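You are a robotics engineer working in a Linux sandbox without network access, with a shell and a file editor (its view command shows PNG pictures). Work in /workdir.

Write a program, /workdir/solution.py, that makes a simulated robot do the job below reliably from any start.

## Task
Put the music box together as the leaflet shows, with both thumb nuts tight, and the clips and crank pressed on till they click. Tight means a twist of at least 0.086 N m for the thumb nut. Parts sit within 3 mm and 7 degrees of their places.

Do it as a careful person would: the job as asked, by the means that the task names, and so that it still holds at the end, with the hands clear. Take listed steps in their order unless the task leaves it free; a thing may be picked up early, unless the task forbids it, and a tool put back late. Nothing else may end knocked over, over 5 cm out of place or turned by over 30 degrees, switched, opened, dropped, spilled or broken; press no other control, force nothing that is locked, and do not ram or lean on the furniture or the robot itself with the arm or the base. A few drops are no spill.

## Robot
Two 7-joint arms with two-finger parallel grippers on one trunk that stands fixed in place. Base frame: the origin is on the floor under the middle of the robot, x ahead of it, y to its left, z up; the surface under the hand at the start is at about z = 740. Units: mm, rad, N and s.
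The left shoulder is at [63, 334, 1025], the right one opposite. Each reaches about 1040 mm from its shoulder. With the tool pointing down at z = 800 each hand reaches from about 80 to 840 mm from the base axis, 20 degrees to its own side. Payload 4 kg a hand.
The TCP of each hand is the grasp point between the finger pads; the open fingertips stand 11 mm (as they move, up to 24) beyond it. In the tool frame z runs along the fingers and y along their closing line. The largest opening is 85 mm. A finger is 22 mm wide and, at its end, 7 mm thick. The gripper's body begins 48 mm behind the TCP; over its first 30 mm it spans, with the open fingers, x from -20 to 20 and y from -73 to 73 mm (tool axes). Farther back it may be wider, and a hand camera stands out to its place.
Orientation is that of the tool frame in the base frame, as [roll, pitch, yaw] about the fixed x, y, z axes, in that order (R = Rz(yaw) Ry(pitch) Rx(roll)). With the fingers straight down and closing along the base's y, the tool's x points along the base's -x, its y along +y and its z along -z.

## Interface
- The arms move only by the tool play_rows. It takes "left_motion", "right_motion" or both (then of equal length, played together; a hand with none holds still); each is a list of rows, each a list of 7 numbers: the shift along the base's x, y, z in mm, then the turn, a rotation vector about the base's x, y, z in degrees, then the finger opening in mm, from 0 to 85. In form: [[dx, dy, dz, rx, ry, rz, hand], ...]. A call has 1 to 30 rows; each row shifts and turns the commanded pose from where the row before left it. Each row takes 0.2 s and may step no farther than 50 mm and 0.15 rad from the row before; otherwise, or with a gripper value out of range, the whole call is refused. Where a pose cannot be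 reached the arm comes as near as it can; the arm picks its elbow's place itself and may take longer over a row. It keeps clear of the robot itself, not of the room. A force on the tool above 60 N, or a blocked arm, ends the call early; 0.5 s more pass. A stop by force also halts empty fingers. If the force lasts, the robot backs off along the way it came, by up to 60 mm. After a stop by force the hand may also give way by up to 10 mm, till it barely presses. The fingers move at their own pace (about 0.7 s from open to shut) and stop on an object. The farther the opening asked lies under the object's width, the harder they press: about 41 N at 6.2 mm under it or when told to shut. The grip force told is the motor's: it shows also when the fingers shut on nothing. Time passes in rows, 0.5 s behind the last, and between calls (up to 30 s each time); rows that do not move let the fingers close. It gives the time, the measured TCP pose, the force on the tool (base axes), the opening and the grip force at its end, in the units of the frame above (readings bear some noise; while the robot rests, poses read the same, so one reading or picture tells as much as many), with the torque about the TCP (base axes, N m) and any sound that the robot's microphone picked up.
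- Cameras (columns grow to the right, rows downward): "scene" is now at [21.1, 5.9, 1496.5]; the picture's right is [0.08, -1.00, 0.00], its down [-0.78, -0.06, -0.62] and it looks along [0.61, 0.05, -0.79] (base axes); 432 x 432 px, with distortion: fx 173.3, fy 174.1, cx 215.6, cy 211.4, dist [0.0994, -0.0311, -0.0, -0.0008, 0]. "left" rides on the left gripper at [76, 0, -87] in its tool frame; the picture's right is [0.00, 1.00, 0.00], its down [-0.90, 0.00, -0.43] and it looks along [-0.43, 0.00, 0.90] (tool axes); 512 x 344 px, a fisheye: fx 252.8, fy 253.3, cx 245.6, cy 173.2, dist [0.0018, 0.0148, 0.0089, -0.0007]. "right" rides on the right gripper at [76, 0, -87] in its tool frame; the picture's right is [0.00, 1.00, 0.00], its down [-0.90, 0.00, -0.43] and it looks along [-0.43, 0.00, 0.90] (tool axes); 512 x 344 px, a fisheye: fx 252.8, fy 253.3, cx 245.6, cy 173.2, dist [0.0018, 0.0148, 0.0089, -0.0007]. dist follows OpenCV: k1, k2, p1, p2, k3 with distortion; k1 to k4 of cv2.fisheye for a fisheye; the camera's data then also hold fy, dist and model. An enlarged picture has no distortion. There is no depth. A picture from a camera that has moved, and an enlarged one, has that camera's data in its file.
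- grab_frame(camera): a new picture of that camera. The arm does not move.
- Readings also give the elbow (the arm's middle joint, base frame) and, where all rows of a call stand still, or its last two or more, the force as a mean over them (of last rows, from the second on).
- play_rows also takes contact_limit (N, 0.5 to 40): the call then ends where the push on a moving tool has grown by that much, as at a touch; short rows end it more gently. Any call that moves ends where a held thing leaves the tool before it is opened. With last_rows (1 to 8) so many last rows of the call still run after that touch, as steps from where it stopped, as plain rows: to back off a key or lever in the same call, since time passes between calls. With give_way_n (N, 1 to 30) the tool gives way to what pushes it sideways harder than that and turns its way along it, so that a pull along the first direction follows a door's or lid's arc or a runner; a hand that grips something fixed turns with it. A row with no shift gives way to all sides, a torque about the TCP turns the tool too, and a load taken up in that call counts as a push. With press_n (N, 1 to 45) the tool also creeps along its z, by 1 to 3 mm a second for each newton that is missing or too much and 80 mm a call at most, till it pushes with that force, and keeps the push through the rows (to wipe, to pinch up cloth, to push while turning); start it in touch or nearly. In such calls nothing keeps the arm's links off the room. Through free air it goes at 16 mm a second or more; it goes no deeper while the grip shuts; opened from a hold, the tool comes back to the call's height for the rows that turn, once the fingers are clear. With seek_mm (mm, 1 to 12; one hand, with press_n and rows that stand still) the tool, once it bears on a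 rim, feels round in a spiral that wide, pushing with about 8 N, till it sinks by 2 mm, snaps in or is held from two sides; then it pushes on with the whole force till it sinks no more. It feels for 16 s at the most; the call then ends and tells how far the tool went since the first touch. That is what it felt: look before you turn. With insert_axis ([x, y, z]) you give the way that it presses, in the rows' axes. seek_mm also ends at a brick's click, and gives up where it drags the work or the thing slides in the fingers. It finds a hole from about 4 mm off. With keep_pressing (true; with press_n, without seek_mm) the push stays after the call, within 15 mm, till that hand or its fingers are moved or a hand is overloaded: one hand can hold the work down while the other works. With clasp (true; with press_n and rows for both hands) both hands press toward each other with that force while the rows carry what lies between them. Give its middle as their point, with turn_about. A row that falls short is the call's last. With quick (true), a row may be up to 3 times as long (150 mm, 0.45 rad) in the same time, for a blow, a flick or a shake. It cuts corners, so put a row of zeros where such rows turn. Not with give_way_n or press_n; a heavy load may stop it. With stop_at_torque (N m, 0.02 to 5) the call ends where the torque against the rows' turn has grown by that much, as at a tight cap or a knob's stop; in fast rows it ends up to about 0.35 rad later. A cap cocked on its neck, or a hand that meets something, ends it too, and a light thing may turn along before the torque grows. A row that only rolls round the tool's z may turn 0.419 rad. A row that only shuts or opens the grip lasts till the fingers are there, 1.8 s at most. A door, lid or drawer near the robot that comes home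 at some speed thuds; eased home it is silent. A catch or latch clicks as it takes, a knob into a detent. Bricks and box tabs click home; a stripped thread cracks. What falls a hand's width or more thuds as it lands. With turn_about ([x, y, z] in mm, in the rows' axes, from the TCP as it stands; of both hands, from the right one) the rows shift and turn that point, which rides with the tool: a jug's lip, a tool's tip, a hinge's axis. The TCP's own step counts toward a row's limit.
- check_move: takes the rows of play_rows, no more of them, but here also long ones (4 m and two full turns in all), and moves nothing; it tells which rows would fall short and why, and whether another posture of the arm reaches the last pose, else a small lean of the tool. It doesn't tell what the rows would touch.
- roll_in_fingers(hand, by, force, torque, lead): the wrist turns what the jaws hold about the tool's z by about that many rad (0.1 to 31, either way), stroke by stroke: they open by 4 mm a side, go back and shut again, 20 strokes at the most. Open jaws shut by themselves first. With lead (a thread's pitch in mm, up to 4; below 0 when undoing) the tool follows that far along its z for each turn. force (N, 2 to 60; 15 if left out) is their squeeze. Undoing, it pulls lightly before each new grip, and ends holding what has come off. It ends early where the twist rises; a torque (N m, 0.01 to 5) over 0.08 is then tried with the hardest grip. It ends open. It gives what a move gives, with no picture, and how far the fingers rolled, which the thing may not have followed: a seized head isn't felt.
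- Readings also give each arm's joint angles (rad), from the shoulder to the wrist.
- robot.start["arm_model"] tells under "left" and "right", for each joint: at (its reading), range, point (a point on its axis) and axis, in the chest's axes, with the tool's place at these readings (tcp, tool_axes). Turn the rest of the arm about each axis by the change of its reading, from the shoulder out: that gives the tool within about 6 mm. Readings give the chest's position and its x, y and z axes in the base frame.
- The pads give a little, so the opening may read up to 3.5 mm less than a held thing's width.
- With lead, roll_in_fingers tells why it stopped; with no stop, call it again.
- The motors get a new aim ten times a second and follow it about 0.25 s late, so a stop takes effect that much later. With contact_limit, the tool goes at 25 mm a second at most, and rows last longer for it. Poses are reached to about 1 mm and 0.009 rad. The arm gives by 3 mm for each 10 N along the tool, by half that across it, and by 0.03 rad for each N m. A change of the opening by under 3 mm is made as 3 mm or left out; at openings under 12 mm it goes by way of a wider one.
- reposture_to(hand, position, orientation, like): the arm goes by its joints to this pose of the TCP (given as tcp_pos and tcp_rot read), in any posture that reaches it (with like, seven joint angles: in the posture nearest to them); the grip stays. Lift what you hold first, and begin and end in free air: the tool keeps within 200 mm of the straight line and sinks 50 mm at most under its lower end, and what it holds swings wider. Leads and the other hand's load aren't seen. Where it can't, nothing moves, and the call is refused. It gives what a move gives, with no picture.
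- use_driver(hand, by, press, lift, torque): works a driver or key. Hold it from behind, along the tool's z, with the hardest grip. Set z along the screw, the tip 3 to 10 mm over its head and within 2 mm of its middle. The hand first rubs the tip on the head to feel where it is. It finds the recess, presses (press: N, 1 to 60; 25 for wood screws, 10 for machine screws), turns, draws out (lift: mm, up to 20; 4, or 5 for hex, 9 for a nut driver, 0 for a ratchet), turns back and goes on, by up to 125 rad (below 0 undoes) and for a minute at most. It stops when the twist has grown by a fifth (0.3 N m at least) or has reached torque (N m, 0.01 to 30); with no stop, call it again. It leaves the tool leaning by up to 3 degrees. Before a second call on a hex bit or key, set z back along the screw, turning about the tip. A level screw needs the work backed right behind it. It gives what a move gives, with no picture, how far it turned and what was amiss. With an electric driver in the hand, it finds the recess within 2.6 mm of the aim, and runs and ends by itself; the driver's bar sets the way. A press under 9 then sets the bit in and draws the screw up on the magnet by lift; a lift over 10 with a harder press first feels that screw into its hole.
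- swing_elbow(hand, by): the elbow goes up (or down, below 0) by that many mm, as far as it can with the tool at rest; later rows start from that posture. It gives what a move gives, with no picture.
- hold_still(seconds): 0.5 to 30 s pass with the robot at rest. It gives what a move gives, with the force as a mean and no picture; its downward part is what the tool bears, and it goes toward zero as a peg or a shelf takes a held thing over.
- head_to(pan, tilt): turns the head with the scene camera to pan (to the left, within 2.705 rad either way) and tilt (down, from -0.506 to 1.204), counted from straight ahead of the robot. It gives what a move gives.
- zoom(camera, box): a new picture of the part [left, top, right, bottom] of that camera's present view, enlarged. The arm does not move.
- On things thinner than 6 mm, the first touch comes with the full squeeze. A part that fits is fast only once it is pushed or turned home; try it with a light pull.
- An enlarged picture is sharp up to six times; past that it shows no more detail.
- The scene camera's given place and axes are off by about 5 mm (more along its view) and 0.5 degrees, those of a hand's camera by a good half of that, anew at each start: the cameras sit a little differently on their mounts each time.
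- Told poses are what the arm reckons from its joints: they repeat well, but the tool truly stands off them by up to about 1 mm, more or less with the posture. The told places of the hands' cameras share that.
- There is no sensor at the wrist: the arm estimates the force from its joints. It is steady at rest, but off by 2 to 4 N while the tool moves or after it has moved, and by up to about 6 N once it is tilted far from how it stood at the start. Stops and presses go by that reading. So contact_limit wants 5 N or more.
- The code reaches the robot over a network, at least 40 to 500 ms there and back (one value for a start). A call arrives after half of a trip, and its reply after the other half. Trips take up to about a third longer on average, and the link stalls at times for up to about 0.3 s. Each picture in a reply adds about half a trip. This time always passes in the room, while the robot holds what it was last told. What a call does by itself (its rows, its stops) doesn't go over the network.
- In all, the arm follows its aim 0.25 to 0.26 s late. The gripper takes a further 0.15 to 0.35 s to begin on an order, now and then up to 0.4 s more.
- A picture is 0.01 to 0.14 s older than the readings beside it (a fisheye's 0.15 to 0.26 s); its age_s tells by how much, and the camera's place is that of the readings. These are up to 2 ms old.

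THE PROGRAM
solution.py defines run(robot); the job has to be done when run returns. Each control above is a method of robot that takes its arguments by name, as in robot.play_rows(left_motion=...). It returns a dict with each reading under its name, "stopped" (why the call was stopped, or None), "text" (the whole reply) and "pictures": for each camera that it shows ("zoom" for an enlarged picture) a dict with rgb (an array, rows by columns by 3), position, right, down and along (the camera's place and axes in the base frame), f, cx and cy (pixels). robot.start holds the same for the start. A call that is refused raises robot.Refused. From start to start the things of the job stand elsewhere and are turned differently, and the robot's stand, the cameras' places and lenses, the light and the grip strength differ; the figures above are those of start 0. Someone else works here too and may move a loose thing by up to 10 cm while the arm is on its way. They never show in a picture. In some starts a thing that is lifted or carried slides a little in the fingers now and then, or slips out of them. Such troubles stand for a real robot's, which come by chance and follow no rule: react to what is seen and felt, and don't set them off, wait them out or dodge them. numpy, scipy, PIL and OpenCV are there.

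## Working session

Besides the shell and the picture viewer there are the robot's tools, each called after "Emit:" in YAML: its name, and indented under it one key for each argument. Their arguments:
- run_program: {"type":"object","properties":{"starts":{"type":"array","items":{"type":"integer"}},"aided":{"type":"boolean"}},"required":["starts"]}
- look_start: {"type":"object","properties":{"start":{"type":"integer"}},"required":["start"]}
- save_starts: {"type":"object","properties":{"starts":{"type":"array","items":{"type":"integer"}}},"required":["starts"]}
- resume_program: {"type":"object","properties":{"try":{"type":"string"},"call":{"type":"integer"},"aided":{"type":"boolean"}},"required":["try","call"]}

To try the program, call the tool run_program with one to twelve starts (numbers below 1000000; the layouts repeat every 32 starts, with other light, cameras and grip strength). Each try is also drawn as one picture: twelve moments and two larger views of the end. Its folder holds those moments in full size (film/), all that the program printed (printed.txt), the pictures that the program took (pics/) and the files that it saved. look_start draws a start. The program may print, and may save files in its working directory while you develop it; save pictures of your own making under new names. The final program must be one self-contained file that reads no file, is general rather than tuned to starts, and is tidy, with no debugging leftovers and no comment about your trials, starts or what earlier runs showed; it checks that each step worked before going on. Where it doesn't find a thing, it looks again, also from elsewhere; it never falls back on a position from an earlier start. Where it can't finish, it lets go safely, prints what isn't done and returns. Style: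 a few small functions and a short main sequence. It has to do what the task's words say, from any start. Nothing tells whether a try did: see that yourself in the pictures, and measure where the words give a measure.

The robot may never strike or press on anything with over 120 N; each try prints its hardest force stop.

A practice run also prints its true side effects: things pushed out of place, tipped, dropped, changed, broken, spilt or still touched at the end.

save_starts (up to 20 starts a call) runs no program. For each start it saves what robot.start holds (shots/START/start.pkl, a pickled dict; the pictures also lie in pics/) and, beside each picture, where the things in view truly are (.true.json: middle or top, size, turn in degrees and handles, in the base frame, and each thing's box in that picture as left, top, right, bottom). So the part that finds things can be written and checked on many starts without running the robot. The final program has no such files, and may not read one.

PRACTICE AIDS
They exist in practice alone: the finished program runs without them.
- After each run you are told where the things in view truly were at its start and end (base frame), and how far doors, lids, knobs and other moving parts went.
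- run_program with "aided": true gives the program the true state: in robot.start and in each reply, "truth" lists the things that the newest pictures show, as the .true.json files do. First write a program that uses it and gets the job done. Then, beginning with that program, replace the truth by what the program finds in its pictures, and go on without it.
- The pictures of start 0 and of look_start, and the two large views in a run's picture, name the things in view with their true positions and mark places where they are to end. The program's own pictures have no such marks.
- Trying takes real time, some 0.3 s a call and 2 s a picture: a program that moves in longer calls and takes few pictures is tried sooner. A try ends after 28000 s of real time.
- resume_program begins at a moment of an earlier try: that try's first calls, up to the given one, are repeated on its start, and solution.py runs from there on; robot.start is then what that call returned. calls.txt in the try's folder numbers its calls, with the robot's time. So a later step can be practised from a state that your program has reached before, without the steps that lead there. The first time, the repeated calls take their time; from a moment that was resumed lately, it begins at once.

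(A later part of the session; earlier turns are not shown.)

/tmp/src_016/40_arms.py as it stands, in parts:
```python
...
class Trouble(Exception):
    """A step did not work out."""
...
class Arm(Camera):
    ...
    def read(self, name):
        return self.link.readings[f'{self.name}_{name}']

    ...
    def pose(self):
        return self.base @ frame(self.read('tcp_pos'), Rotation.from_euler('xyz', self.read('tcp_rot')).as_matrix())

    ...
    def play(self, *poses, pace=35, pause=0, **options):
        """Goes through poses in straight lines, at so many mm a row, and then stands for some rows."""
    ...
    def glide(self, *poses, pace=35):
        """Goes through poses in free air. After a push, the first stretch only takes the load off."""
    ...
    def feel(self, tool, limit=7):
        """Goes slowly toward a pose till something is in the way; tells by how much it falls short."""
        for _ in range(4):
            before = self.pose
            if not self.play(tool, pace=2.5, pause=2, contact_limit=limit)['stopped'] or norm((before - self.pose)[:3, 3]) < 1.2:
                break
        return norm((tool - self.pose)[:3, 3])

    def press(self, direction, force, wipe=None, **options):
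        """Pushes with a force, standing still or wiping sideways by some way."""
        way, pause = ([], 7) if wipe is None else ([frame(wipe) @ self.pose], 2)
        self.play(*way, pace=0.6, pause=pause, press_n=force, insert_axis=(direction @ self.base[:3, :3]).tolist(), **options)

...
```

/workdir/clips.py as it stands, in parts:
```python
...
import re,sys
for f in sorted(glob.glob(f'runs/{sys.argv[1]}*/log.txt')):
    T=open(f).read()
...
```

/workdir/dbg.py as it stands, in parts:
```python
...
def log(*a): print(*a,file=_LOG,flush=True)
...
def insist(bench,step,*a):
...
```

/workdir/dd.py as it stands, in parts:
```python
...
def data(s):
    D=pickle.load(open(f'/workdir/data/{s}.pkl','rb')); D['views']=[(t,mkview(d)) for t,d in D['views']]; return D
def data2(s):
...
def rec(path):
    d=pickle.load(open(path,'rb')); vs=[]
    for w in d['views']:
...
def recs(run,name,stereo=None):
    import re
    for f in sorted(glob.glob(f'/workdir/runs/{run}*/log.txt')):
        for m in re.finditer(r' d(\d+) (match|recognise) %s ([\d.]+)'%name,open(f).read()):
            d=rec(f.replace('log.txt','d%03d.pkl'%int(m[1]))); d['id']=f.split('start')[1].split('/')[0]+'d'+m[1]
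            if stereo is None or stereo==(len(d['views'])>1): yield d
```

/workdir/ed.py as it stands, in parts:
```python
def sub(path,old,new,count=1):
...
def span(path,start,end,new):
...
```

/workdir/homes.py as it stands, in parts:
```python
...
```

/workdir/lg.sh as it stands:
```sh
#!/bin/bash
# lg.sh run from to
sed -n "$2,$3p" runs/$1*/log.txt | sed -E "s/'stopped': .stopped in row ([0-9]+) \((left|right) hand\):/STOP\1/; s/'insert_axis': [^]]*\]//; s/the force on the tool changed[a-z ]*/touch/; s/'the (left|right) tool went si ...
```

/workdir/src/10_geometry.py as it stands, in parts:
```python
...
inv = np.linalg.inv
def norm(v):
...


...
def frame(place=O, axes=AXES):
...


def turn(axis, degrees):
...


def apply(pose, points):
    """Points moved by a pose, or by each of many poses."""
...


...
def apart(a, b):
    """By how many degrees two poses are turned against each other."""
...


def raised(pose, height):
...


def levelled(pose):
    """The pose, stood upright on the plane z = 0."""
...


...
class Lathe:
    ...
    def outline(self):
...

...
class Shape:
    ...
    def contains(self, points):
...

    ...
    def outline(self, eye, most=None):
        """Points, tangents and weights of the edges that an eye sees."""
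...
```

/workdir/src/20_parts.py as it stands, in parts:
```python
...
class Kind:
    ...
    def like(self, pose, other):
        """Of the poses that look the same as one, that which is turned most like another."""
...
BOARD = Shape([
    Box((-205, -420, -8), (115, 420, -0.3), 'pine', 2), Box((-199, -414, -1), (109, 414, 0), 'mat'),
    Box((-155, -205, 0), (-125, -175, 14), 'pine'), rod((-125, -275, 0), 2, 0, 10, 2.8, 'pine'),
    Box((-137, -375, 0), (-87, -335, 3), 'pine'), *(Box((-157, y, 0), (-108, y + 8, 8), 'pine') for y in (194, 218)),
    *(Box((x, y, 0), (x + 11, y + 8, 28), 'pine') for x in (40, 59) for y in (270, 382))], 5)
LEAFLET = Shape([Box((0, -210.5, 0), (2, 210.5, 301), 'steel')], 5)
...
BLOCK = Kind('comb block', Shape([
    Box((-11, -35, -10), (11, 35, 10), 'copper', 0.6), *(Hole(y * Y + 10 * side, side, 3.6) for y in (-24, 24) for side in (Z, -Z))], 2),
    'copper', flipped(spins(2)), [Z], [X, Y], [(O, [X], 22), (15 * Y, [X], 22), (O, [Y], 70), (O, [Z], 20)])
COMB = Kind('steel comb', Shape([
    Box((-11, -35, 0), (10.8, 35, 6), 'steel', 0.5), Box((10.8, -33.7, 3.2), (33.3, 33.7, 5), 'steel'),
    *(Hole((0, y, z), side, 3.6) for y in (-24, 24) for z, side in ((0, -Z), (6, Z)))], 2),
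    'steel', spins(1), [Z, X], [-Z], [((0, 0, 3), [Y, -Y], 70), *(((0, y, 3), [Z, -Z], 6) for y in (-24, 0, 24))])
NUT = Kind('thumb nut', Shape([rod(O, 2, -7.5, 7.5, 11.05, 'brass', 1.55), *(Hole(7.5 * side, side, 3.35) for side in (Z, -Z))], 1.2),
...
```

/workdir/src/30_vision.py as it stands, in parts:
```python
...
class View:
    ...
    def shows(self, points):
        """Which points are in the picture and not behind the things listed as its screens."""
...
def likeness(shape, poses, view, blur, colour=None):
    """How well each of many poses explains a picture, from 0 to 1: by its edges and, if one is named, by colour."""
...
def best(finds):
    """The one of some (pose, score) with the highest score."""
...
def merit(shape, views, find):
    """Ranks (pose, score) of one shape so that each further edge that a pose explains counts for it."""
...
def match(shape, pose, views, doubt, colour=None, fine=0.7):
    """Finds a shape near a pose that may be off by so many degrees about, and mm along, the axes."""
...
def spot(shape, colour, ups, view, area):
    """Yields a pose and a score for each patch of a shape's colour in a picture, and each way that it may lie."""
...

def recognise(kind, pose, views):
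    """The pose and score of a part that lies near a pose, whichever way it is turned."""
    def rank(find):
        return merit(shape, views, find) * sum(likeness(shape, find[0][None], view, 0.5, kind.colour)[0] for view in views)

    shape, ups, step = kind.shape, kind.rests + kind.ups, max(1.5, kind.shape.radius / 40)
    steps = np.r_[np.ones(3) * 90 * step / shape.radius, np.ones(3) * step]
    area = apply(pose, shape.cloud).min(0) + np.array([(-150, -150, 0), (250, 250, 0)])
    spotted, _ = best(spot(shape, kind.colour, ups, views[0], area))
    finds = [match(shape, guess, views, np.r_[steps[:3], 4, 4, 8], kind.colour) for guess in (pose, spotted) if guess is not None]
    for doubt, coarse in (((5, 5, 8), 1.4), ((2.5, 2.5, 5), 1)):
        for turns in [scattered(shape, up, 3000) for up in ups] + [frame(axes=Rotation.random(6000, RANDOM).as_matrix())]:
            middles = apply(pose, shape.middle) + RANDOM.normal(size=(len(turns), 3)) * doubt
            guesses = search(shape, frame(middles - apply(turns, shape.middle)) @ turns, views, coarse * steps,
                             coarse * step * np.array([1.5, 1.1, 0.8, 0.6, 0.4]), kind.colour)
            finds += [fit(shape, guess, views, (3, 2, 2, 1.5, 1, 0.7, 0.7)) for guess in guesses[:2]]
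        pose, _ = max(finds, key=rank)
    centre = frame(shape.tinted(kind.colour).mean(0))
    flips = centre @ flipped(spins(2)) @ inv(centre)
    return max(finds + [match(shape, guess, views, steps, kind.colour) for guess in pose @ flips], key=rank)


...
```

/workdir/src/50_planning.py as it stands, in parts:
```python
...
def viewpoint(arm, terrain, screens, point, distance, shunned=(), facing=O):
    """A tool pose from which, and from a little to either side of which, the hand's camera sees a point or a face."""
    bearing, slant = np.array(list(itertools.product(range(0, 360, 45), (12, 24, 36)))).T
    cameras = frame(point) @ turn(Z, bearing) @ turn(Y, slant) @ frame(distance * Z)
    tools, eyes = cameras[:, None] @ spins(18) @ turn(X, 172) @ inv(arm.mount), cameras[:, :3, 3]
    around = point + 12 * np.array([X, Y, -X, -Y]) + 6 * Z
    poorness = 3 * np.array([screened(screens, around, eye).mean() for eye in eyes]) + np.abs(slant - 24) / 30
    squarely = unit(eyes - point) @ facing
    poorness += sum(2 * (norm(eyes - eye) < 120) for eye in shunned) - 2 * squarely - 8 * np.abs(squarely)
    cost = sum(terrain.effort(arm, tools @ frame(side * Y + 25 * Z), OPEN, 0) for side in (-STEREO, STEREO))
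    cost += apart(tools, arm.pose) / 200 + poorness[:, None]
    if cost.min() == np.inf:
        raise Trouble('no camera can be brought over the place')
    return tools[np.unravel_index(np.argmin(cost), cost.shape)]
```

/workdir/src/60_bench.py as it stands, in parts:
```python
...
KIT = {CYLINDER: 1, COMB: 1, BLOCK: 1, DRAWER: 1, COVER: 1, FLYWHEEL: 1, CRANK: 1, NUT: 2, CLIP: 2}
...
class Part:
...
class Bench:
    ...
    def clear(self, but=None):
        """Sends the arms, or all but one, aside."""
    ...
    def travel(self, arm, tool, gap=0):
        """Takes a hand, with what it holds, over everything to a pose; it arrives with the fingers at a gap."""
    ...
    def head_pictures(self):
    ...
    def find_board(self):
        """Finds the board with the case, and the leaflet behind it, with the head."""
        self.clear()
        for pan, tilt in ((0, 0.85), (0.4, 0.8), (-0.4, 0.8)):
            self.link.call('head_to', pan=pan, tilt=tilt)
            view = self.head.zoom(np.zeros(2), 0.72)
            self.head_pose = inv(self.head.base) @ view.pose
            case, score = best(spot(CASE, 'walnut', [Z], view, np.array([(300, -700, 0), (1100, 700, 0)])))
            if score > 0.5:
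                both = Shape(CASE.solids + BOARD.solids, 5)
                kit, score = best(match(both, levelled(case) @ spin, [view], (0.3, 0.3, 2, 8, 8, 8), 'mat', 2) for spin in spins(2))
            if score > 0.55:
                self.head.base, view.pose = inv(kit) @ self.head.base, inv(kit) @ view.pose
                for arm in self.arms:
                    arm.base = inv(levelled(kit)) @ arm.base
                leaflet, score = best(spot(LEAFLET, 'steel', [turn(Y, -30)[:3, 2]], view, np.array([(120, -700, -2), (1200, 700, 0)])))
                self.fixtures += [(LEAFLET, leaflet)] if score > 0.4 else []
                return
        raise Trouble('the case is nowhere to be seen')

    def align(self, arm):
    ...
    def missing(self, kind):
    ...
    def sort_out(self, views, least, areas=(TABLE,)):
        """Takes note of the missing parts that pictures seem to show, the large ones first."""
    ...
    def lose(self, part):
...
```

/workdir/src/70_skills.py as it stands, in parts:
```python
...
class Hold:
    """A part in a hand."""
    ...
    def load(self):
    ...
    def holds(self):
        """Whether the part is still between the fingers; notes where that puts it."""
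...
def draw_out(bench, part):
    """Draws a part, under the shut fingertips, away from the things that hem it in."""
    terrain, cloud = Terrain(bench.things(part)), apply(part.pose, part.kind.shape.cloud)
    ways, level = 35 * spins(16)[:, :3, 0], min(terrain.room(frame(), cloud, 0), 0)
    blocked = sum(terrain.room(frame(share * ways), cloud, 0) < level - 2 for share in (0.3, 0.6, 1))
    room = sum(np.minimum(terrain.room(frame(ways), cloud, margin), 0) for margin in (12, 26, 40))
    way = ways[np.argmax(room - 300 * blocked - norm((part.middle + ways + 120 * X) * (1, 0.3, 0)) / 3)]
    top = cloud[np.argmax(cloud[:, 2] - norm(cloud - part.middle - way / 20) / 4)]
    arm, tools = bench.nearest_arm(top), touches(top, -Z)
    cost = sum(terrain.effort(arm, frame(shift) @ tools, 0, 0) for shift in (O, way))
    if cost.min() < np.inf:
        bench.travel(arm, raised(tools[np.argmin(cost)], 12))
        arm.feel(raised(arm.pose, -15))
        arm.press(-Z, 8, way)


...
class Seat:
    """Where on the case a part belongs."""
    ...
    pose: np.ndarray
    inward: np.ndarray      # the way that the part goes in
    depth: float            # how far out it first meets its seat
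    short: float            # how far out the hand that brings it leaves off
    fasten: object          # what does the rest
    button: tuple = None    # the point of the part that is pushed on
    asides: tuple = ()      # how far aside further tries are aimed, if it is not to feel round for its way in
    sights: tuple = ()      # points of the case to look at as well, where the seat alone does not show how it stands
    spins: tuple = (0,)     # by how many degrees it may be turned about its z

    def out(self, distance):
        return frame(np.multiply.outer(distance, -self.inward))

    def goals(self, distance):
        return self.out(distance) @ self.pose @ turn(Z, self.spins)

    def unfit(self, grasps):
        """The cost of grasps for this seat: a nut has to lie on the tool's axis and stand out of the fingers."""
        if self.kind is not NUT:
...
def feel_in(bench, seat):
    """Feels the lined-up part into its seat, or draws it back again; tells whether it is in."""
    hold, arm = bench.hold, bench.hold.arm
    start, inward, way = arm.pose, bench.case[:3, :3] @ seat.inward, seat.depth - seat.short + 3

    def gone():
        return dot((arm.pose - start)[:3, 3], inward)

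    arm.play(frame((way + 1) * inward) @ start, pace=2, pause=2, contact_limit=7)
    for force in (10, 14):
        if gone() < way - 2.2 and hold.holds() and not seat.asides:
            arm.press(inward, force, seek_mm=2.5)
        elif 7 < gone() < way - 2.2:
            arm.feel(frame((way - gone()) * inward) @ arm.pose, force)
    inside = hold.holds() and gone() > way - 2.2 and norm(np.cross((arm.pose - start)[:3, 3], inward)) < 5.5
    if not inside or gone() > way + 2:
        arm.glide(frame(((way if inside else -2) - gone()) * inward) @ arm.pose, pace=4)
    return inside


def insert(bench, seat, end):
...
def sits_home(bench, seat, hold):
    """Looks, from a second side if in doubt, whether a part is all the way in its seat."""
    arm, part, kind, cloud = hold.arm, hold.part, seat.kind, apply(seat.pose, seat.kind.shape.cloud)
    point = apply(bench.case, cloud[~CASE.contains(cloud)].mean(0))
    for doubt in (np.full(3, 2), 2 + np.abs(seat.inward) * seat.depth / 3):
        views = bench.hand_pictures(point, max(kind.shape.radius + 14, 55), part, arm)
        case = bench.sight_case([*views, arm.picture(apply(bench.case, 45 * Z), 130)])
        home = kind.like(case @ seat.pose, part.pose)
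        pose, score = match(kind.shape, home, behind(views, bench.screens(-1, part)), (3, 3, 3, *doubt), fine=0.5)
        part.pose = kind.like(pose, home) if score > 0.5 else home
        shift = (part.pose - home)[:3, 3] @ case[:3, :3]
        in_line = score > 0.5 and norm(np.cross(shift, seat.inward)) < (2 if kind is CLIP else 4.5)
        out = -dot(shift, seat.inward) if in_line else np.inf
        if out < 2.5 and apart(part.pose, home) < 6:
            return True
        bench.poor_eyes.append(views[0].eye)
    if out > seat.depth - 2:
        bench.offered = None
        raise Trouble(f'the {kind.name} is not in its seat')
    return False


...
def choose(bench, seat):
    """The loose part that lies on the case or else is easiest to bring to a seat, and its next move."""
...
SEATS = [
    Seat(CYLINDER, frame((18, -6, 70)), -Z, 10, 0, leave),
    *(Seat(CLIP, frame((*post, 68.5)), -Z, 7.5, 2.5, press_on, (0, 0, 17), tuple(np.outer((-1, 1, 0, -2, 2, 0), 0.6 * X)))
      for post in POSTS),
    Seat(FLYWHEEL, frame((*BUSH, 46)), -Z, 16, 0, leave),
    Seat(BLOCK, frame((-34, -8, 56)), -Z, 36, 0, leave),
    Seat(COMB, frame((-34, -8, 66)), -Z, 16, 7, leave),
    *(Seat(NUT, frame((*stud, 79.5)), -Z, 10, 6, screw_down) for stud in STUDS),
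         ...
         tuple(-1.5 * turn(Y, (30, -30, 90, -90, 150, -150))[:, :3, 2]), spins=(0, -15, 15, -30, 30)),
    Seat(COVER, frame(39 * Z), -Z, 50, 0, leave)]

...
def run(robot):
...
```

```bash
cd /workdir && cp -r src /tmp/src_017 && cat > /tmp/e.py <<'E'
import sys; sys.path.insert(0,'/workdir')
from ed import *
sub(30,'''    def rank(find):
        return merit(shape, views, find) * sum(''','''    def discounted(pose, score):
        shown = np.mean([view.shows(apply(pose, shape.outline(apply(inv(pose), view.eye))[0])).mean() for view in views])
        return pose, score * min(shown / 0.7, 1)

    def rank(find):
        return merit(shape, views, discounted(*find)) * sum(''')
sub(30,'''    return max(finds + [match(shape, guess, views, steps, kind.colour) for guess in pose @ flips], key=rank)''',
'''    return discounted(*max(finds + [match(shape, guess, views, steps, kind.colour) for guess in pose @ flips], key=rank))''')
sub(30,'''whichever way it is turned."""''','''whichever way it is turned; much of it has to show."""''')
sub(60,'''                leaflet, score = best(spot(LEAFLET, 'steel', [turn(Y, -30)[:3, 2]], view, np.array([(120, -700, -2), (1200, 700, 0)])))
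                self.fixtures += [(LEAFLET, leaflet)] if score > 0.4 else []
                return
        raise Trouble('the case is nowhere to be seen')
''','''                return self.find_leaflet(view)
        raise Trouble('the case is nowhere to be seen')

    def find_leaflet(self, view):
        finds = spot(LEAFLET, 'steel', [turn(Y, -30)[:3, 2]] * 4, view, np.array([(120, -700, -2), (1200, 700, 0)]))
        leaflet, score = best(find for find in finds if apply(find[0], LEAFLET.cloud)[:, 0].min() > 100)
        self.fixtures += [(LEAFLET, leaflet)] if score > 0.5 else []
''')
sub(20,"[((0, 0, 3), [Y, -Y], 70),","[((0, 0, 4.3), [Y, -Y], 70),")
sub(70,"-Z, 16, 7, leave)","-Z, 16, 5, leave)")
sub(70,"-Z, 10, 0, leave)","-Z, 10, 0, leave, slack=7)")
sub(70,"-Z, 50, 0, leave)","-Z, 50, 0, leave, slack=4)")
sub(70,'''    spins: tuple = (0,)     # by how many degrees it may be turned about its z
''','''    spins: tuple = (0,)     # by how many degrees it may be turned about its z
    slack: float = 2.2      # by how much it may seem to stop short, or go too far, when it is in
''')
span(70,"    arm.play(frame((way + 1) * inward) @ start, pace=2","    return inside",'''    arm.play(frame((way + seat.slack - 1.2) * inward) @ start, pace=2, pause=2, contact_limit=7)
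    for force in (10, 14):
        if gone() < way - seat.slack and hold.holds() and not seat.asides:
            arm.press(inward, force, seek_mm=2.5)
        elif 7 < gone() < way - seat.slack:
            arm.feel(frame((way - gone()) * inward) @ arm.pose, force)
    inside = hold.holds() and gone() > way - seat.slack and norm(np.cross((arm.pose - start)[:3, 3], inward)) < 5.5
    if not inside or gone() > way + seat.slack:
        arm.glide(frame(((way if inside else -2) - gone()) * inward) @ arm.pose, pace=4)
''')
sub(70,"if out < 2.5 and apart(part.pose, home) < 6:","if out < 2.5 and apart(part.pose, home) < (3 if kind in (BLOCK, COMB) else 6):")
E
cat ed.py; python3 /tmp/e.py; sed -n '/^def feel_in/,/^def insert/p' src/70_skills.py
cat > m_abs.py <<'E'
# recognise where the part is not there
from dd import *
import sys,re
np.set_printoptions(precision=0,suppress=True,linewidth=200)
SH={k.name.split()[-1]:k for k in KIT}
for f in sorted(glob.glob(f'runs/{sys.argv[1]}*/log.txt')):
    for m in re.finditer(r' d(\d+) recognise (\w+) ([\d.]+) at \[(.*?)\]',open(f).read()):
        if float(m[3])<.66 or float(m[4].split()[2])<-4:
            d=rec(f.replace('log.txt','d%03d.pkl'%int(m[1]))); K=SH[m[2]]; p,s=recognise(K,d['prior'],d['views'])
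            print(f.split('/')[1],m[1],m[2],m[3],np.array(m[4].split(),float),'-> %.2f'%s,apply(p,K.shape.middle),'%.2f'%np.mean([likeness(K.shape,p[None],v,.5,K.colour)[0] for v in d['views']]),flush=True)
E
(OMP_NUM_THREADS=1 python3 m_abs.py 017 > /tmp/r1.txt & OMP_NUM_THREADS=1 python3 m_abs.py '01[56]' > /tmp/r2.txt; wait; cat /tmp/r1.txt /tmp/r2.txt | awk -F'-> ' '{split($2,a," "); if (a[1]>0.42) print; else n++} END {print n" others below 0.42"}')
```

```text
def sub(path,old,new,count=1):
    path=_p(path); s=open(path).read(); assert old in s,(path,old); open(path,'w').write(s.replace(old,new,count))
def span(path,start,end,new):
    path=_p(path); s=open(path).read(); a=s.index(start); b=s.index(end,a+1) if end else len(s); open(path,'w').write(s[:a]+new+s[b:])
def _p(p):
    import glob
    return glob.glob(f'/workdir/src/{p}*')[0] if isinstance(p,int) else p
def feel_in(bench, seat):
    """Feels the lined-up part into its seat, or draws it back again; tells whether it is in."""
    hold, arm = bench.hold, bench.hold.arm
    start, inward, way = arm.pose, bench.case[:3, :3] @ seat.inward, seat.depth - seat.short + 3

    def gone():
        return dot((arm.pose - start)[:3, 3], inward)

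    arm.play(frame((way + seat.slack - 1.2) * inward) @ start, pace=2, pause=2, contact_limit=7)
    for force in (10, 14):
        if gone() < way - seat.slack and hold.holds() and not seat.asides:
            arm.press(inward, force, seek_mm=2.5)
        elif 7 < gone() < way - seat.slack:
            arm.feel(frame((way - gone()) * inward) @ arm.pose, force)
    inside = hold.holds() and gone() > way - seat.slack and norm(np.cross((arm.pose - start)[:3, 3], inward)) < 5.5
    if not inside or gone() > way + seat.slack:
        arm.glide(frame(((way if inside else -2) - gone()) * inward) @ arm.pose, pace=4)
    return inside


def insert(bench, seat, end):
017_start17 35 clip 0.91 [106. 141. -11.] -> 0.50 [108. 151.  -7.] 0.22
017_start17 36 clip 0.93 [105. 139. -11.] -> 0.49 [107. 128.  -7.] 0.22
017_start17 46 clip 0.99 [105. 139. -10.] -> 0.62 [109. 138. -13.] 0.24
017_start17 48 clip 0.93 [106. 139.  -9.] -> 0.59 [109. 150. -11.] 0.24
017_start17 50 clip 0.93 [106. 139.  -8.] -> 0.57 [109. 149. -10.] 0.24
017_start17 52 clip 0.85 [106. 144. -17.] -> 0.59 [109. 136.  -9.] 0.23
017_start17 53 clip 0.87 [108. 143. -15.] -> 0.60 [107. 152. -31.] 0.25
017_start17 55 clip 0.87 [105. 144. -27.] -> 0.62 [108. 143. -23.] 0.22
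017_start17 56 clip 0.90 [103. 146. -37.] -> 0.59 [107. 147. -30.] 0.23
017_start17 58 clip 0.89 [103. 145. -39.] -> 0.63 [104. 142. -46.] 0.23
017_start17 60 clip 0.87 [103. 137. -39.] -> 0.61 [103. 137. -59.] 0.24
017_start17 62 clip 0.93 [103. 130. -38.] -> 0.63 [104. 136. -53.] 0.22
017_start17 64 clip 0.86 [106. 130.  -9.] -> 0.52 [106. 122. -18.] 0.22
017_start17 65 clip 0.85 [105. 135. -22.] -> 0.62 [109. 129. -15.] 0.25
017_start8 49 clip 0.83 [-196.   96.  -10.] -> 0.56 [-198.   93.  -12.] 0.23
017_start8 50 clip 0.84 [-196.   96.   -9.] -> 0.48 [-197.   91.   -8.] 0.20
017_start8 66 clip 0.78 [-199.   91.   -9.] -> 0.45 [-206.  100.   -1.] 0.18
017_start8 69 clip 0.48 [-259.   68.  -13.] -> 0.49 [-259.   67.   -6.] 0.37
017_start9 111 nut 0.55 [  7. -38.  77.] -> 0.55 [  7. -38.  77.] 0.58
017_start9 112 nut 0.57 [ 11. -39.  78.] -> 0.51 [  7. -39.  76.] 0.61
017_start9 114 nut 0.52 [  8. -40.  74.] -> 0.47 [  8. -40.  74.] 0.55
015_start1 40 clip 0.56 [19. 60. 67.] -> 0.73 [18. 64. 55.] 0.69
015_start1 49 clip 0.53 [23. 72. 66.] -> 0.76 [32. 77. 54.] 0.72
015_start14 36 clip 0.51 [26. 47. 57.] -> 0.52 [26. 40. 64.] 0.24
015_start5 42 clip 0.44 [19. 59. 73.] -> 0.73 [ 9. 62. 52.] 0.63
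015_start7 126 crank 0.49 [  12. -119.   50.] -> 0.54 [  28. -126.   21.] 0.45
015_start7 142 cover 0.41 [  2.  -9. 127.] -> 0.51 [ 18. -20.  98.] 0.71
016_start10 109 block 0.41 [-40.  -3.  60.] -> 0.49 [-102.    7.   26.] 0.57
016_start14 42 clip 0.52 [-188.  321.    1.] -> 0.54 [-197.  321.   -0.] 0.22
016_start2 16 clip 0.51 [-188.  420.    7.] -> 0.88 [-186.  426.    3.] 0.73
016_start6 45 clip 0.53 [ 5. 68. 71.] -> 0.81 [12. 64. 52.] 0.72
016_start7 35 clip 0.63 [-23. 121.  -2.] -> 0.61 [-26. 122.   4.] 0.32
016_start8 117 block 0.60 [-121.  -16.   24.] -> 0.95 [-127.  -12.   10.] 0.90
15 others below 0.42
```

```bash
cd /workdir && cat > m_like.py <<'E'
from dd import *
np.set_printoptions(precision=2,suppress=True,linewidth=200)
for K in KIT:
    R=[]
    for d in recs('01[67]',K.name.split()[-1],True):
        if d['args'] or d['score']<.55: continue
        R.append((round(float(np.mean([likeness(K.shape,d['pose'][None],v,.5,K.colour)[0] for v in d['views']])),2),round(float(d['score']),2),d['id'],int(apply(d['pose'],K.shape.middle)[2])))
    R=[r for r in sorted(R) if r[3]>-5]; print(K.name,len(R),'median',R[len(R)//2][0],*R[:6])
E
OMP_NUM_THREADS=1 python3 m_like.py; ./lg.sh 017_start9 457 483 150 | grep -E "recog|TRUTH|TROUBLE|PLAN"
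```

```text
pin cylinder 40 median 0.76 (0.65, 0.8, '7d7', 24) (0.68, 0.7, '8d7', 21) (0.68, 0.71, '8d26', 21) (0.68, 0.71, '8d32', 20) (0.7, 0.7, '8d20', 21) (0.7, 0.72, '8d23', 20)
steel comb 35 median 0.76 (0.7, 0.79, '9d10', 11) (0.71, 0.78, '10d9', 9) (0.71, 0.78, '18d9', 10) (0.72, 0.78, '10d8', 10) (0.72, 0.79, '18d10', 10) (0.72, 0.8, '2d8', 9)
comb block 28 median 0.82 (0.57, 0.8, '19d11', 9) (0.57, 0.96, '12d65', 8) (0.58, 0.6, '8d117', 24) (0.67, 0.86, '2d9', 8) (0.7, 0.89, '8d120', 10) (0.71, 0.89, '15d11', 9)
trinket drawer 44 median 0.82 (0.33, 0.79, '8d176', 22) (0.61, 0.84, '9d167', 13) (0.7, 0.8, '19d12', 14) (0.72, 0.82, '6d10', 11) (0.73, 0.81, '6d142', 11) (0.73, 0.81, '6d158', 11)
clear cover 24 median 0.69 (0.51, 0.88, '11d14', 40) (0.55, 0.91, '9d13', 41) (0.59, 0.89, '7d11', 40) (0.6, 0.9, '9d11', 41) (0.61, 0.85, '6d11', 41) (0.61, 0.89, '7d13', 40)
flywheel 28 median 0.84 (0.58, 0.92, '6d14', 11) (0.64, 0.88, '10d13', 20) (0.65, 0.9, '2d12', 19) (0.67, 0.9, '8d14', 11) (0.69, 0.88, '15d14', 11) (0.69, 0.9, '8d15', 11)
crank 42 median 0.81 (0.69, 0.85, '14d130', 8) (0.72, 0.86, '14d126', 8) (0.72, 0.89, '8d233', 8) (0.73, 0.81, '8d237', 7) (0.73, 0.86, '11d17', 14) (0.78, 0.87, '17d15', 14)
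thumb nut 67 median 0.76 (0.52, 0.57, '9d112', 78) (0.56, 0.92, '10d133', 9) (0.57, 0.89, '9d123', 13) (0.59, 0.93, '10d15', 9) (0.62, 0.94, '9d101', 8) (0.65, 0.92, '14d14', 8)
bearing clip 108 median 0.61 (0.22, 0.63, '7d35', -2) (0.28, 0.79, '19d34', 5) (0.33, 0.9, '19d49', 4) (0.36, 0.91, '8d16', 5) (0.4, 0.82, '19d44', 4) (0.4, 0.85, '19d50', 3)
TROUBLE the right arm was stopped in row 10 (right hand): the held thing left the tool; the commanded pose is now the measured one
 d111 recognise nut 0.55 at [ 6.83 -38.26 76.97] moved [ 42.35 -6.95 -12.55] [10.56 52.99 0.36]
 d112 recognise nut 0.57 at [ 10.96 -39.12 78.43] moved [ 4.12 -0.87 1.45] [-4.56 -2.41 5.52]
TROUBLE no hand can get at the thumb nut as it lies
 d114 recognise nut 0.52 at [ 8.27 -39.57 74.49] moved [-2.69 -0.44 -3.94] [ 4.92 17.44 -5.06]
 d115 recognise nut 0.87 at [-81.99 -44.39 13.23] moved [ 1.9 -0.38 3.71] [-6.43 -5.43 4.87]
PLAN thumb nut cost 10.55 left w15 last=False from [-82. -44. 13.] tilts 25 5 end [-120. 289. 11.] cpu 22
```

```bash
cd /workdir && cat > /tmp/e.py <<'E'
import sys; sys.path.insert(0,'/workdir')
from ed import *
span(30,"def recognise(","    shape, ups, step = kind.shape",'''def credit(kind, pose, views):
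    """How far a part's pose can be believed, whatever its edges say: it has to show, in its colours, above the board."""
    shape, middle = kind.shape, apply(pose, kind.shape.middle)
    if middle[2] < -8 or BOARD.contains(middle):
        return 0
    return np.mean([min(view.shows(apply(pose, shape.outline(apply(inv(pose), view.eye))[0])).mean() / 0.7, 1)
                    * (0.5 + likeness(shape, pose[None], view, 0.5, kind.colour)[0]) for view in views])


def recognise(kind, pose, views):
    """The pose and score of a part that lies near a pose, whichever way it is turned."""
    def rank(find):
        return merit(shape, views, find) * credit(kind, find[0], views) ** 2

''')
sub(30,'''    return discounted(*max(finds + [match(shape, guess, views, steps, kind.colour) for guess in pose @ flips], key=rank))''',
'''    pose, score = max(finds + [match(shape, guess, views, steps, kind.colour) for guess in pose @ flips], key=rank)
    return pose, score * min(credit(kind, pose, views), 1)''')
sub(70,'''    if cost.min() < np.inf:
        bench.travel(arm, raised(tools[np.argmin(cost)], 12))
        arm.feel(raised(arm.pose, -15))
        arm.press(-Z, 8, way)
''','''    if cost.min() == np.inf:
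        return bench.lose(part)
    bench.travel(arm, raised(tools[np.argmin(cost)], 12))
    arm.feel(raised(arm.pose, -15))
    arm.press(-Z, 8, way)
    part.pose = frame(way) @ part.pose
''')
sub(70,'''away from the things that hem it in."""''','''away from what hems it in. If even that can't be, it is sought anew."""''')
E
python3 /tmp/e.py
(OMP_NUM_THREADS=1 python3 m_abs.py 017 > /tmp/r1.txt & OMP_NUM_THREADS=1 python3 m_abs.py '01[56]' > /tmp/r2.txt; wait; cat /tmp/r1.txt /tmp/r2.txt | awk -F'-> ' '{split($2,a," "); if (a[1]>0.42) print; else n++} END {print n" others below 0.42"}')
```

```text
017_start8 69 clip 0.48 [-259.   68.  -13.] -> 0.43 [-259.   67.   -6.] 0.37
017_start9 111 nut 0.55 [  7. -38.  77.] -> 0.53 [  8. -39.  76.] 0.58
017_start9 112 nut 0.57 [ 11. -39.  78.] -> 0.51 [  7. -38.  78.] 0.56
017_start9 114 nut 0.52 [  8. -40.  74.] -> 0.50 [ 11. -39.  79.] 0.47
015_start1 40 clip 0.56 [19. 60. 67.] -> 0.73 [18. 64. 55.] 0.69
015_start1 49 clip 0.53 [23. 72. 66.] -> 0.76 [32. 77. 54.] 0.72
015_start14 36 clip 0.51 [26. 47. 57.] -> 0.43 [27. 32. 68.] 0.28
015_start5 42 clip 0.44 [19. 59. 73.] -> 0.73 [ 9. 62. 52.] 0.63
015_start7 126 crank 0.49 [  12. -119.   50.] -> 0.52 [  28. -126.   21.] 0.45
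015_start7 142 cover 0.41 [  2.  -9. 127.] -> 0.51 [ 18. -20.  98.] 0.71
016_start10 109 block 0.41 [-40.  -3.  60.] -> 0.49 [-102.    7.   26.] 0.57
016_start2 16 clip 0.51 [-188.  420.    7.] -> 0.88 [-186.  426.    3.] 0.73
016_start6 45 clip 0.53 [ 5. 68. 71.] -> 0.81 [12. 64. 52.] 0.72
016_start7 35 clip 0.63 [-23. 121.  -2.] -> 0.51 [-26. 122.   4.] 0.32
016_start8 117 block 0.60 [-121.  -16.   24.] -> 0.95 [-127.  -12.   10.] 0.90
33 others below 0.42
```

```bash
cd /workdir && (OMP_NUM_THREADS=1 python3 m_rec2.py 10 flywheel clip drawer nut > /tmp/r1.txt & OMP_NUM_THREADS=1 python3 m_rec2.py 10 crank comb block cylinder cover > /tmp/r2.txt; wait; cat /tmp/r1.txt /tmp/r2.txt); ls *.py | tr '\n' ' '; cat build.py; sed -n 338,346p runs/017_start18/calls.txt | cut -c1-150
```

```text
flywheel 0 of 10 6.2s |
clip 0 of 11 5.2s | 1d40:0.73 1d49:0.76 10d16:0.69 2d16:0.88 6d45:0.80
drawer 0 of 10 6.8s |
nut 0 of 10 5.5s |
crank 0 of 10 7.8s |
comb 0 of 10 5.3s |
block 0 of 10 5.2s |
cylinder 0 of 10 4.9s |
cover 0 of 10 4.4s |
base0.py bias.py build.py clips.py dbg.py dd.py dev.py dv.py ed.py fixdata.py gt.py homes.py m_abs.py m_all.py m_case.py m_cov.py m_cov2.py m_cov3.py m_cyl.py m_drop.py m_drop2.py m_f.py m_fing.py m_fix.py m_g.py m_hand.py m_hand2.py m_like.py m_parts.py m_parts2.py m_plan.py m_rec.py m_rec2.py m_scenes.py m_t.py mont.py pecks.py scores.py seeks.py slips.py solution.py t.py t2.py t_fly.py t_leaf.py tab.py x1.py x2.py x_collect.py import glob,sys
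src=''.join(open(f).read() for f in sorted(glob.glob('/workdir/src/*.py'))).rstrip()+'\n'
for extra in sys.argv[1:]: src+='\n\n'+open(extra).read()
open('/workdir/solution.py','w').write(src); compile(src,'s','exec'); print(src.count('\n'),'lines')
338 774.8 s zoom
339 776.4 s play_rows
340 778.8 s play_rows
341 780.4 s play_rows
342 783.8 s play_rows
343 786.1 s play_rows
344 787.5 s play_rows
345 787.6 s zoom
346 789.5 s play_rows
```

```bash
cd /workdir && cat > res.py <<'E'
# dev: resume with the first seats done
N_DONE,OFFERED,N_END=5,True,8
def _run(robot):
    bench=Bench(robot)
    for seat in SEATS[:N_DONE]: bench.parts.append(Part(seat.kind,seat.pose,True,True))
    if OFFERED: part=Part(SEATS[N_DONE].kind,SEATS[N_DONE].pose,True); bench.parts.append(part)
    insist(bench,Bench.find_board); bench.sort_out(bench.head_pictures(),0.53)
    for arm in bench.arms: insist(bench,Bench.align,arm)
    if OFFERED: part.measured=False; bench.offered=Hold(bench.arms[0],part,frame(),70,True)
    for seat in SEATS[N_DONE:N_END]: insist(bench,fill,seat)
    bench.clear()
E
python3 build.py dbg.py res.py
```

```text
1887 lines
```

Emit:
resume_program:
  try: "017_start18"
  call: 344
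  aided: true

```text
start 18: the program ran to its end; ended at 788 s after 0 calls; force stops 0; side effects: none; picture: runs/018_start18/film.png
truly, at the start (base frame, mm): pin cylinder middle [628.0, 289.0, 772.0], turned 2.0 degrees; comb block middle [705.0, -98.0, 757.0], turned 6.0 degrees; steel comb middle [447.0, 192.0, 759.0], turned -88.0 degrees; flywheel middle [398.0, -450.0, 759.0], turned 50.0 degrees; trinket drawer middle [498.0, -385.0, 767.0], turned -102.0 degrees; clear cover middle [675.0, -373.0, 789.0], turned 169.0 degrees; bearing clip middle [585.0, 154.0, 754.0], turned -36.0 degrees; bearing clip middle [387.0, 314.0, 754.0], turned 11.0 degrees; thumb nut middle [658.0, 138.0, 755.0], turned 90.0 degrees; thumb nut middle [494.0, 128.0, 755.0], turned -60.0 degrees; crank middle [484.0, -298.0, 763.0], turned -72.0 degrees; music box case middle [582.0, -14.0, 789.0], turned -88.0 degrees; music box work board middle [537.0, -15.0, 758.0], turned -88.0 degrees
truly, at the end (base frame, mm): pin cylinder middle [602.0, -47.0, 818.0], turned 2.0 degrees; comb block middle [549.0, -23.0, 804.0], turned 92.0 degrees; steel comb middle [560.0, -23.0, 820.0], turned -89.0 degrees; trinket drawer middle [499.0, -385.0, 766.0], turned -102.0 degrees; clear cover middle [675.0, -373.0, 789.0], turned 169.0 degrees; bearing clip middle [603.0, -76.0, 825.0], turned -88.0 degrees; bearing clip middle [600.0, 36.0, 825.0], turned 92.0 degrees; thumb nut middle [658.0, 138.0, 755.0], turned 91.0 degrees; thumb nut middle [494.0, 128.0, 755.0], turned -60.0 degrees; crank middle [485.0, -297.0, 763.0], turned -72.0 degrees; music box case middle [583.0, -14.0, 789.0], turned -88.0 degrees; music box work board middle [538.0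, -15.0, 758.0], turned -88.0 degrees; music box leaflet middle [888.0, 74.0, 873.0], turned -85.0 degrees
crash
```

```bash
cd /workdir && tail -5 runs/018_start18/log.txt; ls shots; python3 - <<'E'
import pickle
s=pickle.load(open('shots/18/start.pkl','rb')); print(s.keys()); print({k:(v if k!='rgb' else v.shape) for k,v in s['pictures']['left'].items()})
E
```

```text
    self.link, self.name, self.lens = link, name, link.robot.start['pictures'][name]
                                                  ~~~~~~~~~~~~~~~~~~~~~~~~~~~~^^^^^^
KeyError: 'scene'

cpu 0.524505867
0
1
10
11
12
13
14
15
16
17
18
19
2
3
4
5
6
7
8
9
dict_keys(['stopped', 'text', 't', 'left_tcp_pos', 'left_tcp_rot', 'left_force', 'left_ft_torque', 'left_finger_gap', 'left_grip_force', 'left_joint angles', 'left_elbow', 'right_tcp_pos', 'right_tcp_rot', 'right_force', 'right_ft_torque', 'right_finger_gap', 'right_grip_force', 'right_joint angles', 'right_elbow', 'chest position', 'chest axes', 'head pan, tilt', 'pictures', 'arm_model'])
{'position': array([ 438.9,  274.9, 1091.4]), 'right': array([-9.e-04,  1.e+00, -1.e-04]), 'down': array([9.029e-01, 8.000e-04, 4.298e-01]), 'along': array([ 4.298e-01,  3.000e-04, -9.029e-01]), 'f': 252.8, 'cx': 245.6, 'cy': 173.2, 'fy': 253.3, 'dist': array([ 0.0018,  0.0148,  0.0089, -0.0007]), 'model': 'fisheye', 'age_s': 0.188, 'rgb': (344, 512, 3)}
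```

```bash
cd /workdir && python3 - <<'E'
s=open('res.py').read()
import pickle,numpy as np
st=pickle.load(open('shots/18/start.pkl','rb'))
am={k:{a:(np.asarray(b).tolist()) for a,b in v.items()} for k,v in st['arm_model'].items() if isinstance(v,dict)}
s=s.replace("    bench=Bench(robot)\n",f"""    pics={{c:robot.grab_frame(camera=c)['pictures'][c] for c in ('scene','left','right')}}
    robot.start.update(robot.hold_still(seconds=.5)); robot.start['pictures']=pics; robot.start.setdefault('arm_model',{am})
    robot.start.setdefault('chest position',np.array([0,0,1024.7]))
    bench=Bench(robot)
""")
open('res.py','w').write(s)
E
python3 build.py dbg.py res.py
```

```text
1890 lines
```

Emit:
resume_program:
  try: "017_start18"
  call: 344
  aided: true

```text
start 18: the program ran to its end; ended at 1453 s after 157 calls; force stops 0; side effects: none; picture: runs/019_start18/film.png
truly, at the start (base frame, mm): pin cylinder middle [628.0, 289.0, 772.0], turned 2.0 degrees; comb block middle [705.0, -98.0, 757.0], turned 6.0 degrees; steel comb middle [447.0, 192.0, 759.0], turned -88.0 degrees; flywheel middle [398.0, -450.0, 759.0], turned 50.0 degrees; trinket drawer middle [498.0, -385.0, 767.0], turned -102.0 degrees; clear cover middle [675.0, -373.0, 789.0], turned 169.0 degrees; bearing clip middle [585.0, 154.0, 754.0], turned -36.0 degrees; bearing clip middle [387.0, 314.0, 754.0], turned 11.0 degrees; thumb nut middle [658.0, 138.0, 755.0], turned 90.0 degrees; thumb nut middle [494.0, 128.0, 755.0], turned -60.0 degrees; crank middle [484.0, -298.0, 763.0], turned -72.0 degrees; music box case middle [582.0, -14.0, 789.0], turned -88.0 degrees; music box work board middle [537.0, -15.0, 758.0], turned -88.0 degrees
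truly, at the end (base frame, mm): pin cylinder middle [602.0, -47.0, 818.0], turned 2.0 degrees; comb block middle [549.0, -23.0, 804.0], turned 92.0 degrees; steel comb middle [560.0, -22.0, 817.0], turned -88.0 degrees; flywheel middle [555.0, 55.0, 813.0], turned -55.0 degrees; trinket drawer middle [499.0, -385.0, 766.0], turned -102.0 degrees; clear cover middle [675.0, -373.0, 789.0], turned 169.0 degrees; bearing clip middle [603.0, -75.0, 825.0], turned -88.0 degrees; bearing clip middle [599.0, 37.0, 825.0], turned 91.0 degrees; thumb nut middle [549.0, 1.0, 827.0], turned -56.0 degrees; thumb nut middle [550.0, -47.0, 827.0], turned -76.0 degrees; crank middle [485.0, -297.0, 763.0], turned -72.0 degrees
Trying again: the steel comb does not sit right.
```

```bash
cd /workdir && n=$(grep -n "fill steel comb" runs/019_start18/log.txt | cut -d: -f1); ./lg.sh 019_start18 $n $((n+70)) 150 | grep -E "comb|cl: |TROUBLE" | head -40
cat > m_plan2.py <<'E'
# plans on the scenes of a run
from dd import *
import sys,time,re
class R:
    def __init__(s,n): s.start=pickle.load(open(f'shots/{n%20}/start.pkl','rb'))
SH={k.name.split()[-1]:k for k in KIT}
def bench_of(run):
    b=Bench(R(int(run.split('start')[1]))); T=open(f'runs/{run}/log.txt').read().split('===== fill')[0]
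    d=max((rec(f'runs/{run}/d00{i}.pkl') for i in (1,2)),key=lambda d:d['score']); v=d['views'][0]; v.pose=inv(d['pose'])@v.pose
    for a in b.arms: a.base=inv(levelled(d['pose']))@a.base
    b.find_leaflet(v)
    for m in list(re.finditer(r' d(\d+) recognise (\w+) ([\d.]+)',T))[::-1]:
        p=Part(SH[m[2]],pickle.load(open(f'runs/{run}/d%03d.pkl'%int(m[1]),'rb'))['pose'],True); p.pose=p.kind.like(p.pose,frame())
        if float(m[3])>.55 and b.missing(p.kind) and not any(q.kind is p.kind and norm(q.middle-p.middle)<25 for q in b.parts): b.parts.append(p)
    return b
if __name__=='__main__':
  for s in sys.argv[1:]:
    b=bench_of(s); out=[]; t=time.time()
    for seat in SEATS:
        o=seat.kind.name.split()[-1][:3]
        for i in range(4):
            b.doubts=[]
            try: part,m=choose(b,seat)
            except Trouble as e:
                part=[p for p in b.parts if p.kind is seat.kind and not p.fitted][0]; o+=f' FAIL{part.middle.round()}up{part.pose[2,:3].round(1)}'; break
            o+=f' {m.arm.name[0]}{m.cost:.1f}'; part.pose=m.end
            if m.last: break
        part.pose=seat.pose; part.fitted=True; out.append(o)
    print(s,f'{time.time()-t:.0f}s',apply(b.fixtures[1][1],150*Z).round(),'|'.join(out),flush=True)
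E
(OMP_NUM_THREADS=1 python3 m_plan2.py 017_start17 & OMP_NUM_THREADS=1 python3 m_plan2.py 017_start19; wait)
```

```text
===== fill steel comb t 841.3
 d12 match comb 0.75 at [-33.76 -3.43 70.63] moved [-0.97 -0.32 1.63] [-4.93 -1.01 -0.43]
 d14 match comb 0.81 at [-33.3 -2.97 71.23] moved [-0.44 0.12 2.33] [-4.49 -0.63 -0.47]
TROUBLE the steel comb does not sit right
 d16 recognise comb 0.74 at [-33.28 -2.03 71.61] moved [0.01 0.94 0.38] [-0.13 1.36 0. ]
PLAN steel comb cost 1.23 right w70 last=True from [-33. -2. 72.] tilts 5 0 end [-44. -3. 71.] cpu 1
 d17 match comb 0.73 at [-33.58 -2.65 71.87] moved [-0.3 -0.62 0.26] [-0.51 -1.68 0.19]
52 r n15 d[ 0.43 -2.87 -30.18] -> [-45.19 -1.12 84.24] F[ 1. -1.7 0.3] g77.2/0 {cl: 7} 
 TRUTH steel comb [-33. -1. 101.] {'yaw': -89.0, 'tilt': 5}
54 r n15 d[-0.08 2.71 29.88] -> [-45.22 0.68 114.04] F[ 0.9 -1.4 -0.7] g70.0/41 {cl: 15} 
 d18 match comb 0.77 at [-34.11 -0.42 101.36] moved [-0.17 0.24 0.38] [ 0.11 0.7 -0. ]
 TRUTH steel comb [-32. -3. 108.] {'yaw': -88.0, 'tilt': 1}
 d19 match comb 0.77 at [-33.35 -2.68 107.99] moved [0.03 0.02 0.06] [ 0.06 -0.15 0.05]
 TRUTH steel comb [-31. -3. 98.] {'yaw': -88.0, 'tilt': 1}
 d21 match comb 0.79 at [-32.33 -2.69 98.26] moved [-0. 0.02 -0.01] [-0.04 0.03 -0.01]
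 TRUTH steel comb [-31. -3. 87.] {'yaw': -88.0, 'tilt': 1}
 d23 match comb 0.80 at [-32.53 -2.58 87.51] moved [0.03 0.01 0.04] [-0.02 0.03 0.05]
66 r n10 d[ 0. -0. -15.] -> [-44.72 -1.94 86.94] F[ 1.3 0.1 -1.1] g70.0/40 {cl: 7} 
68 r n14 d[ 0. -0.05 30. ] -> [-44.23 -2.46 116.74] F[ 0.4 -2. -2.1] g77.2/0 {cl: 15} 
 d26 match comb 0.73 at [-33.06 -2.03 69.22] moved [-0.36 0.27 0.17] [ 0.57 -1.55 0.17]
97 l n15 d[ 0.15 -0.32 -30.24] -> [ 69.55 154.04 27.55] F[ 0.9 0.9 -0.3] g36.0/0 {cl: 7} 
017_start17 50s [276. -12. 132.] cyl l0.7|cli l2.6|cli r3.1|fly r0.1|blo l0.5|com r0.7|nut r0.5|nut l1.6|dra r1.1|cra r1.0|cov r0.2
017_start19 97s [270.  -4. 132.] cyl l0.6|cli l5.0 l2.7|cli l6.4 r2.7|fly l0.0|blo l0.3|com l0.5|nut l0.3|nut l1.0|dra r1.4|cra r0.5|cov r0.7
```

```bash
cd /workdir && python3 build.py dbg.py
```

```text
1874 lines
```

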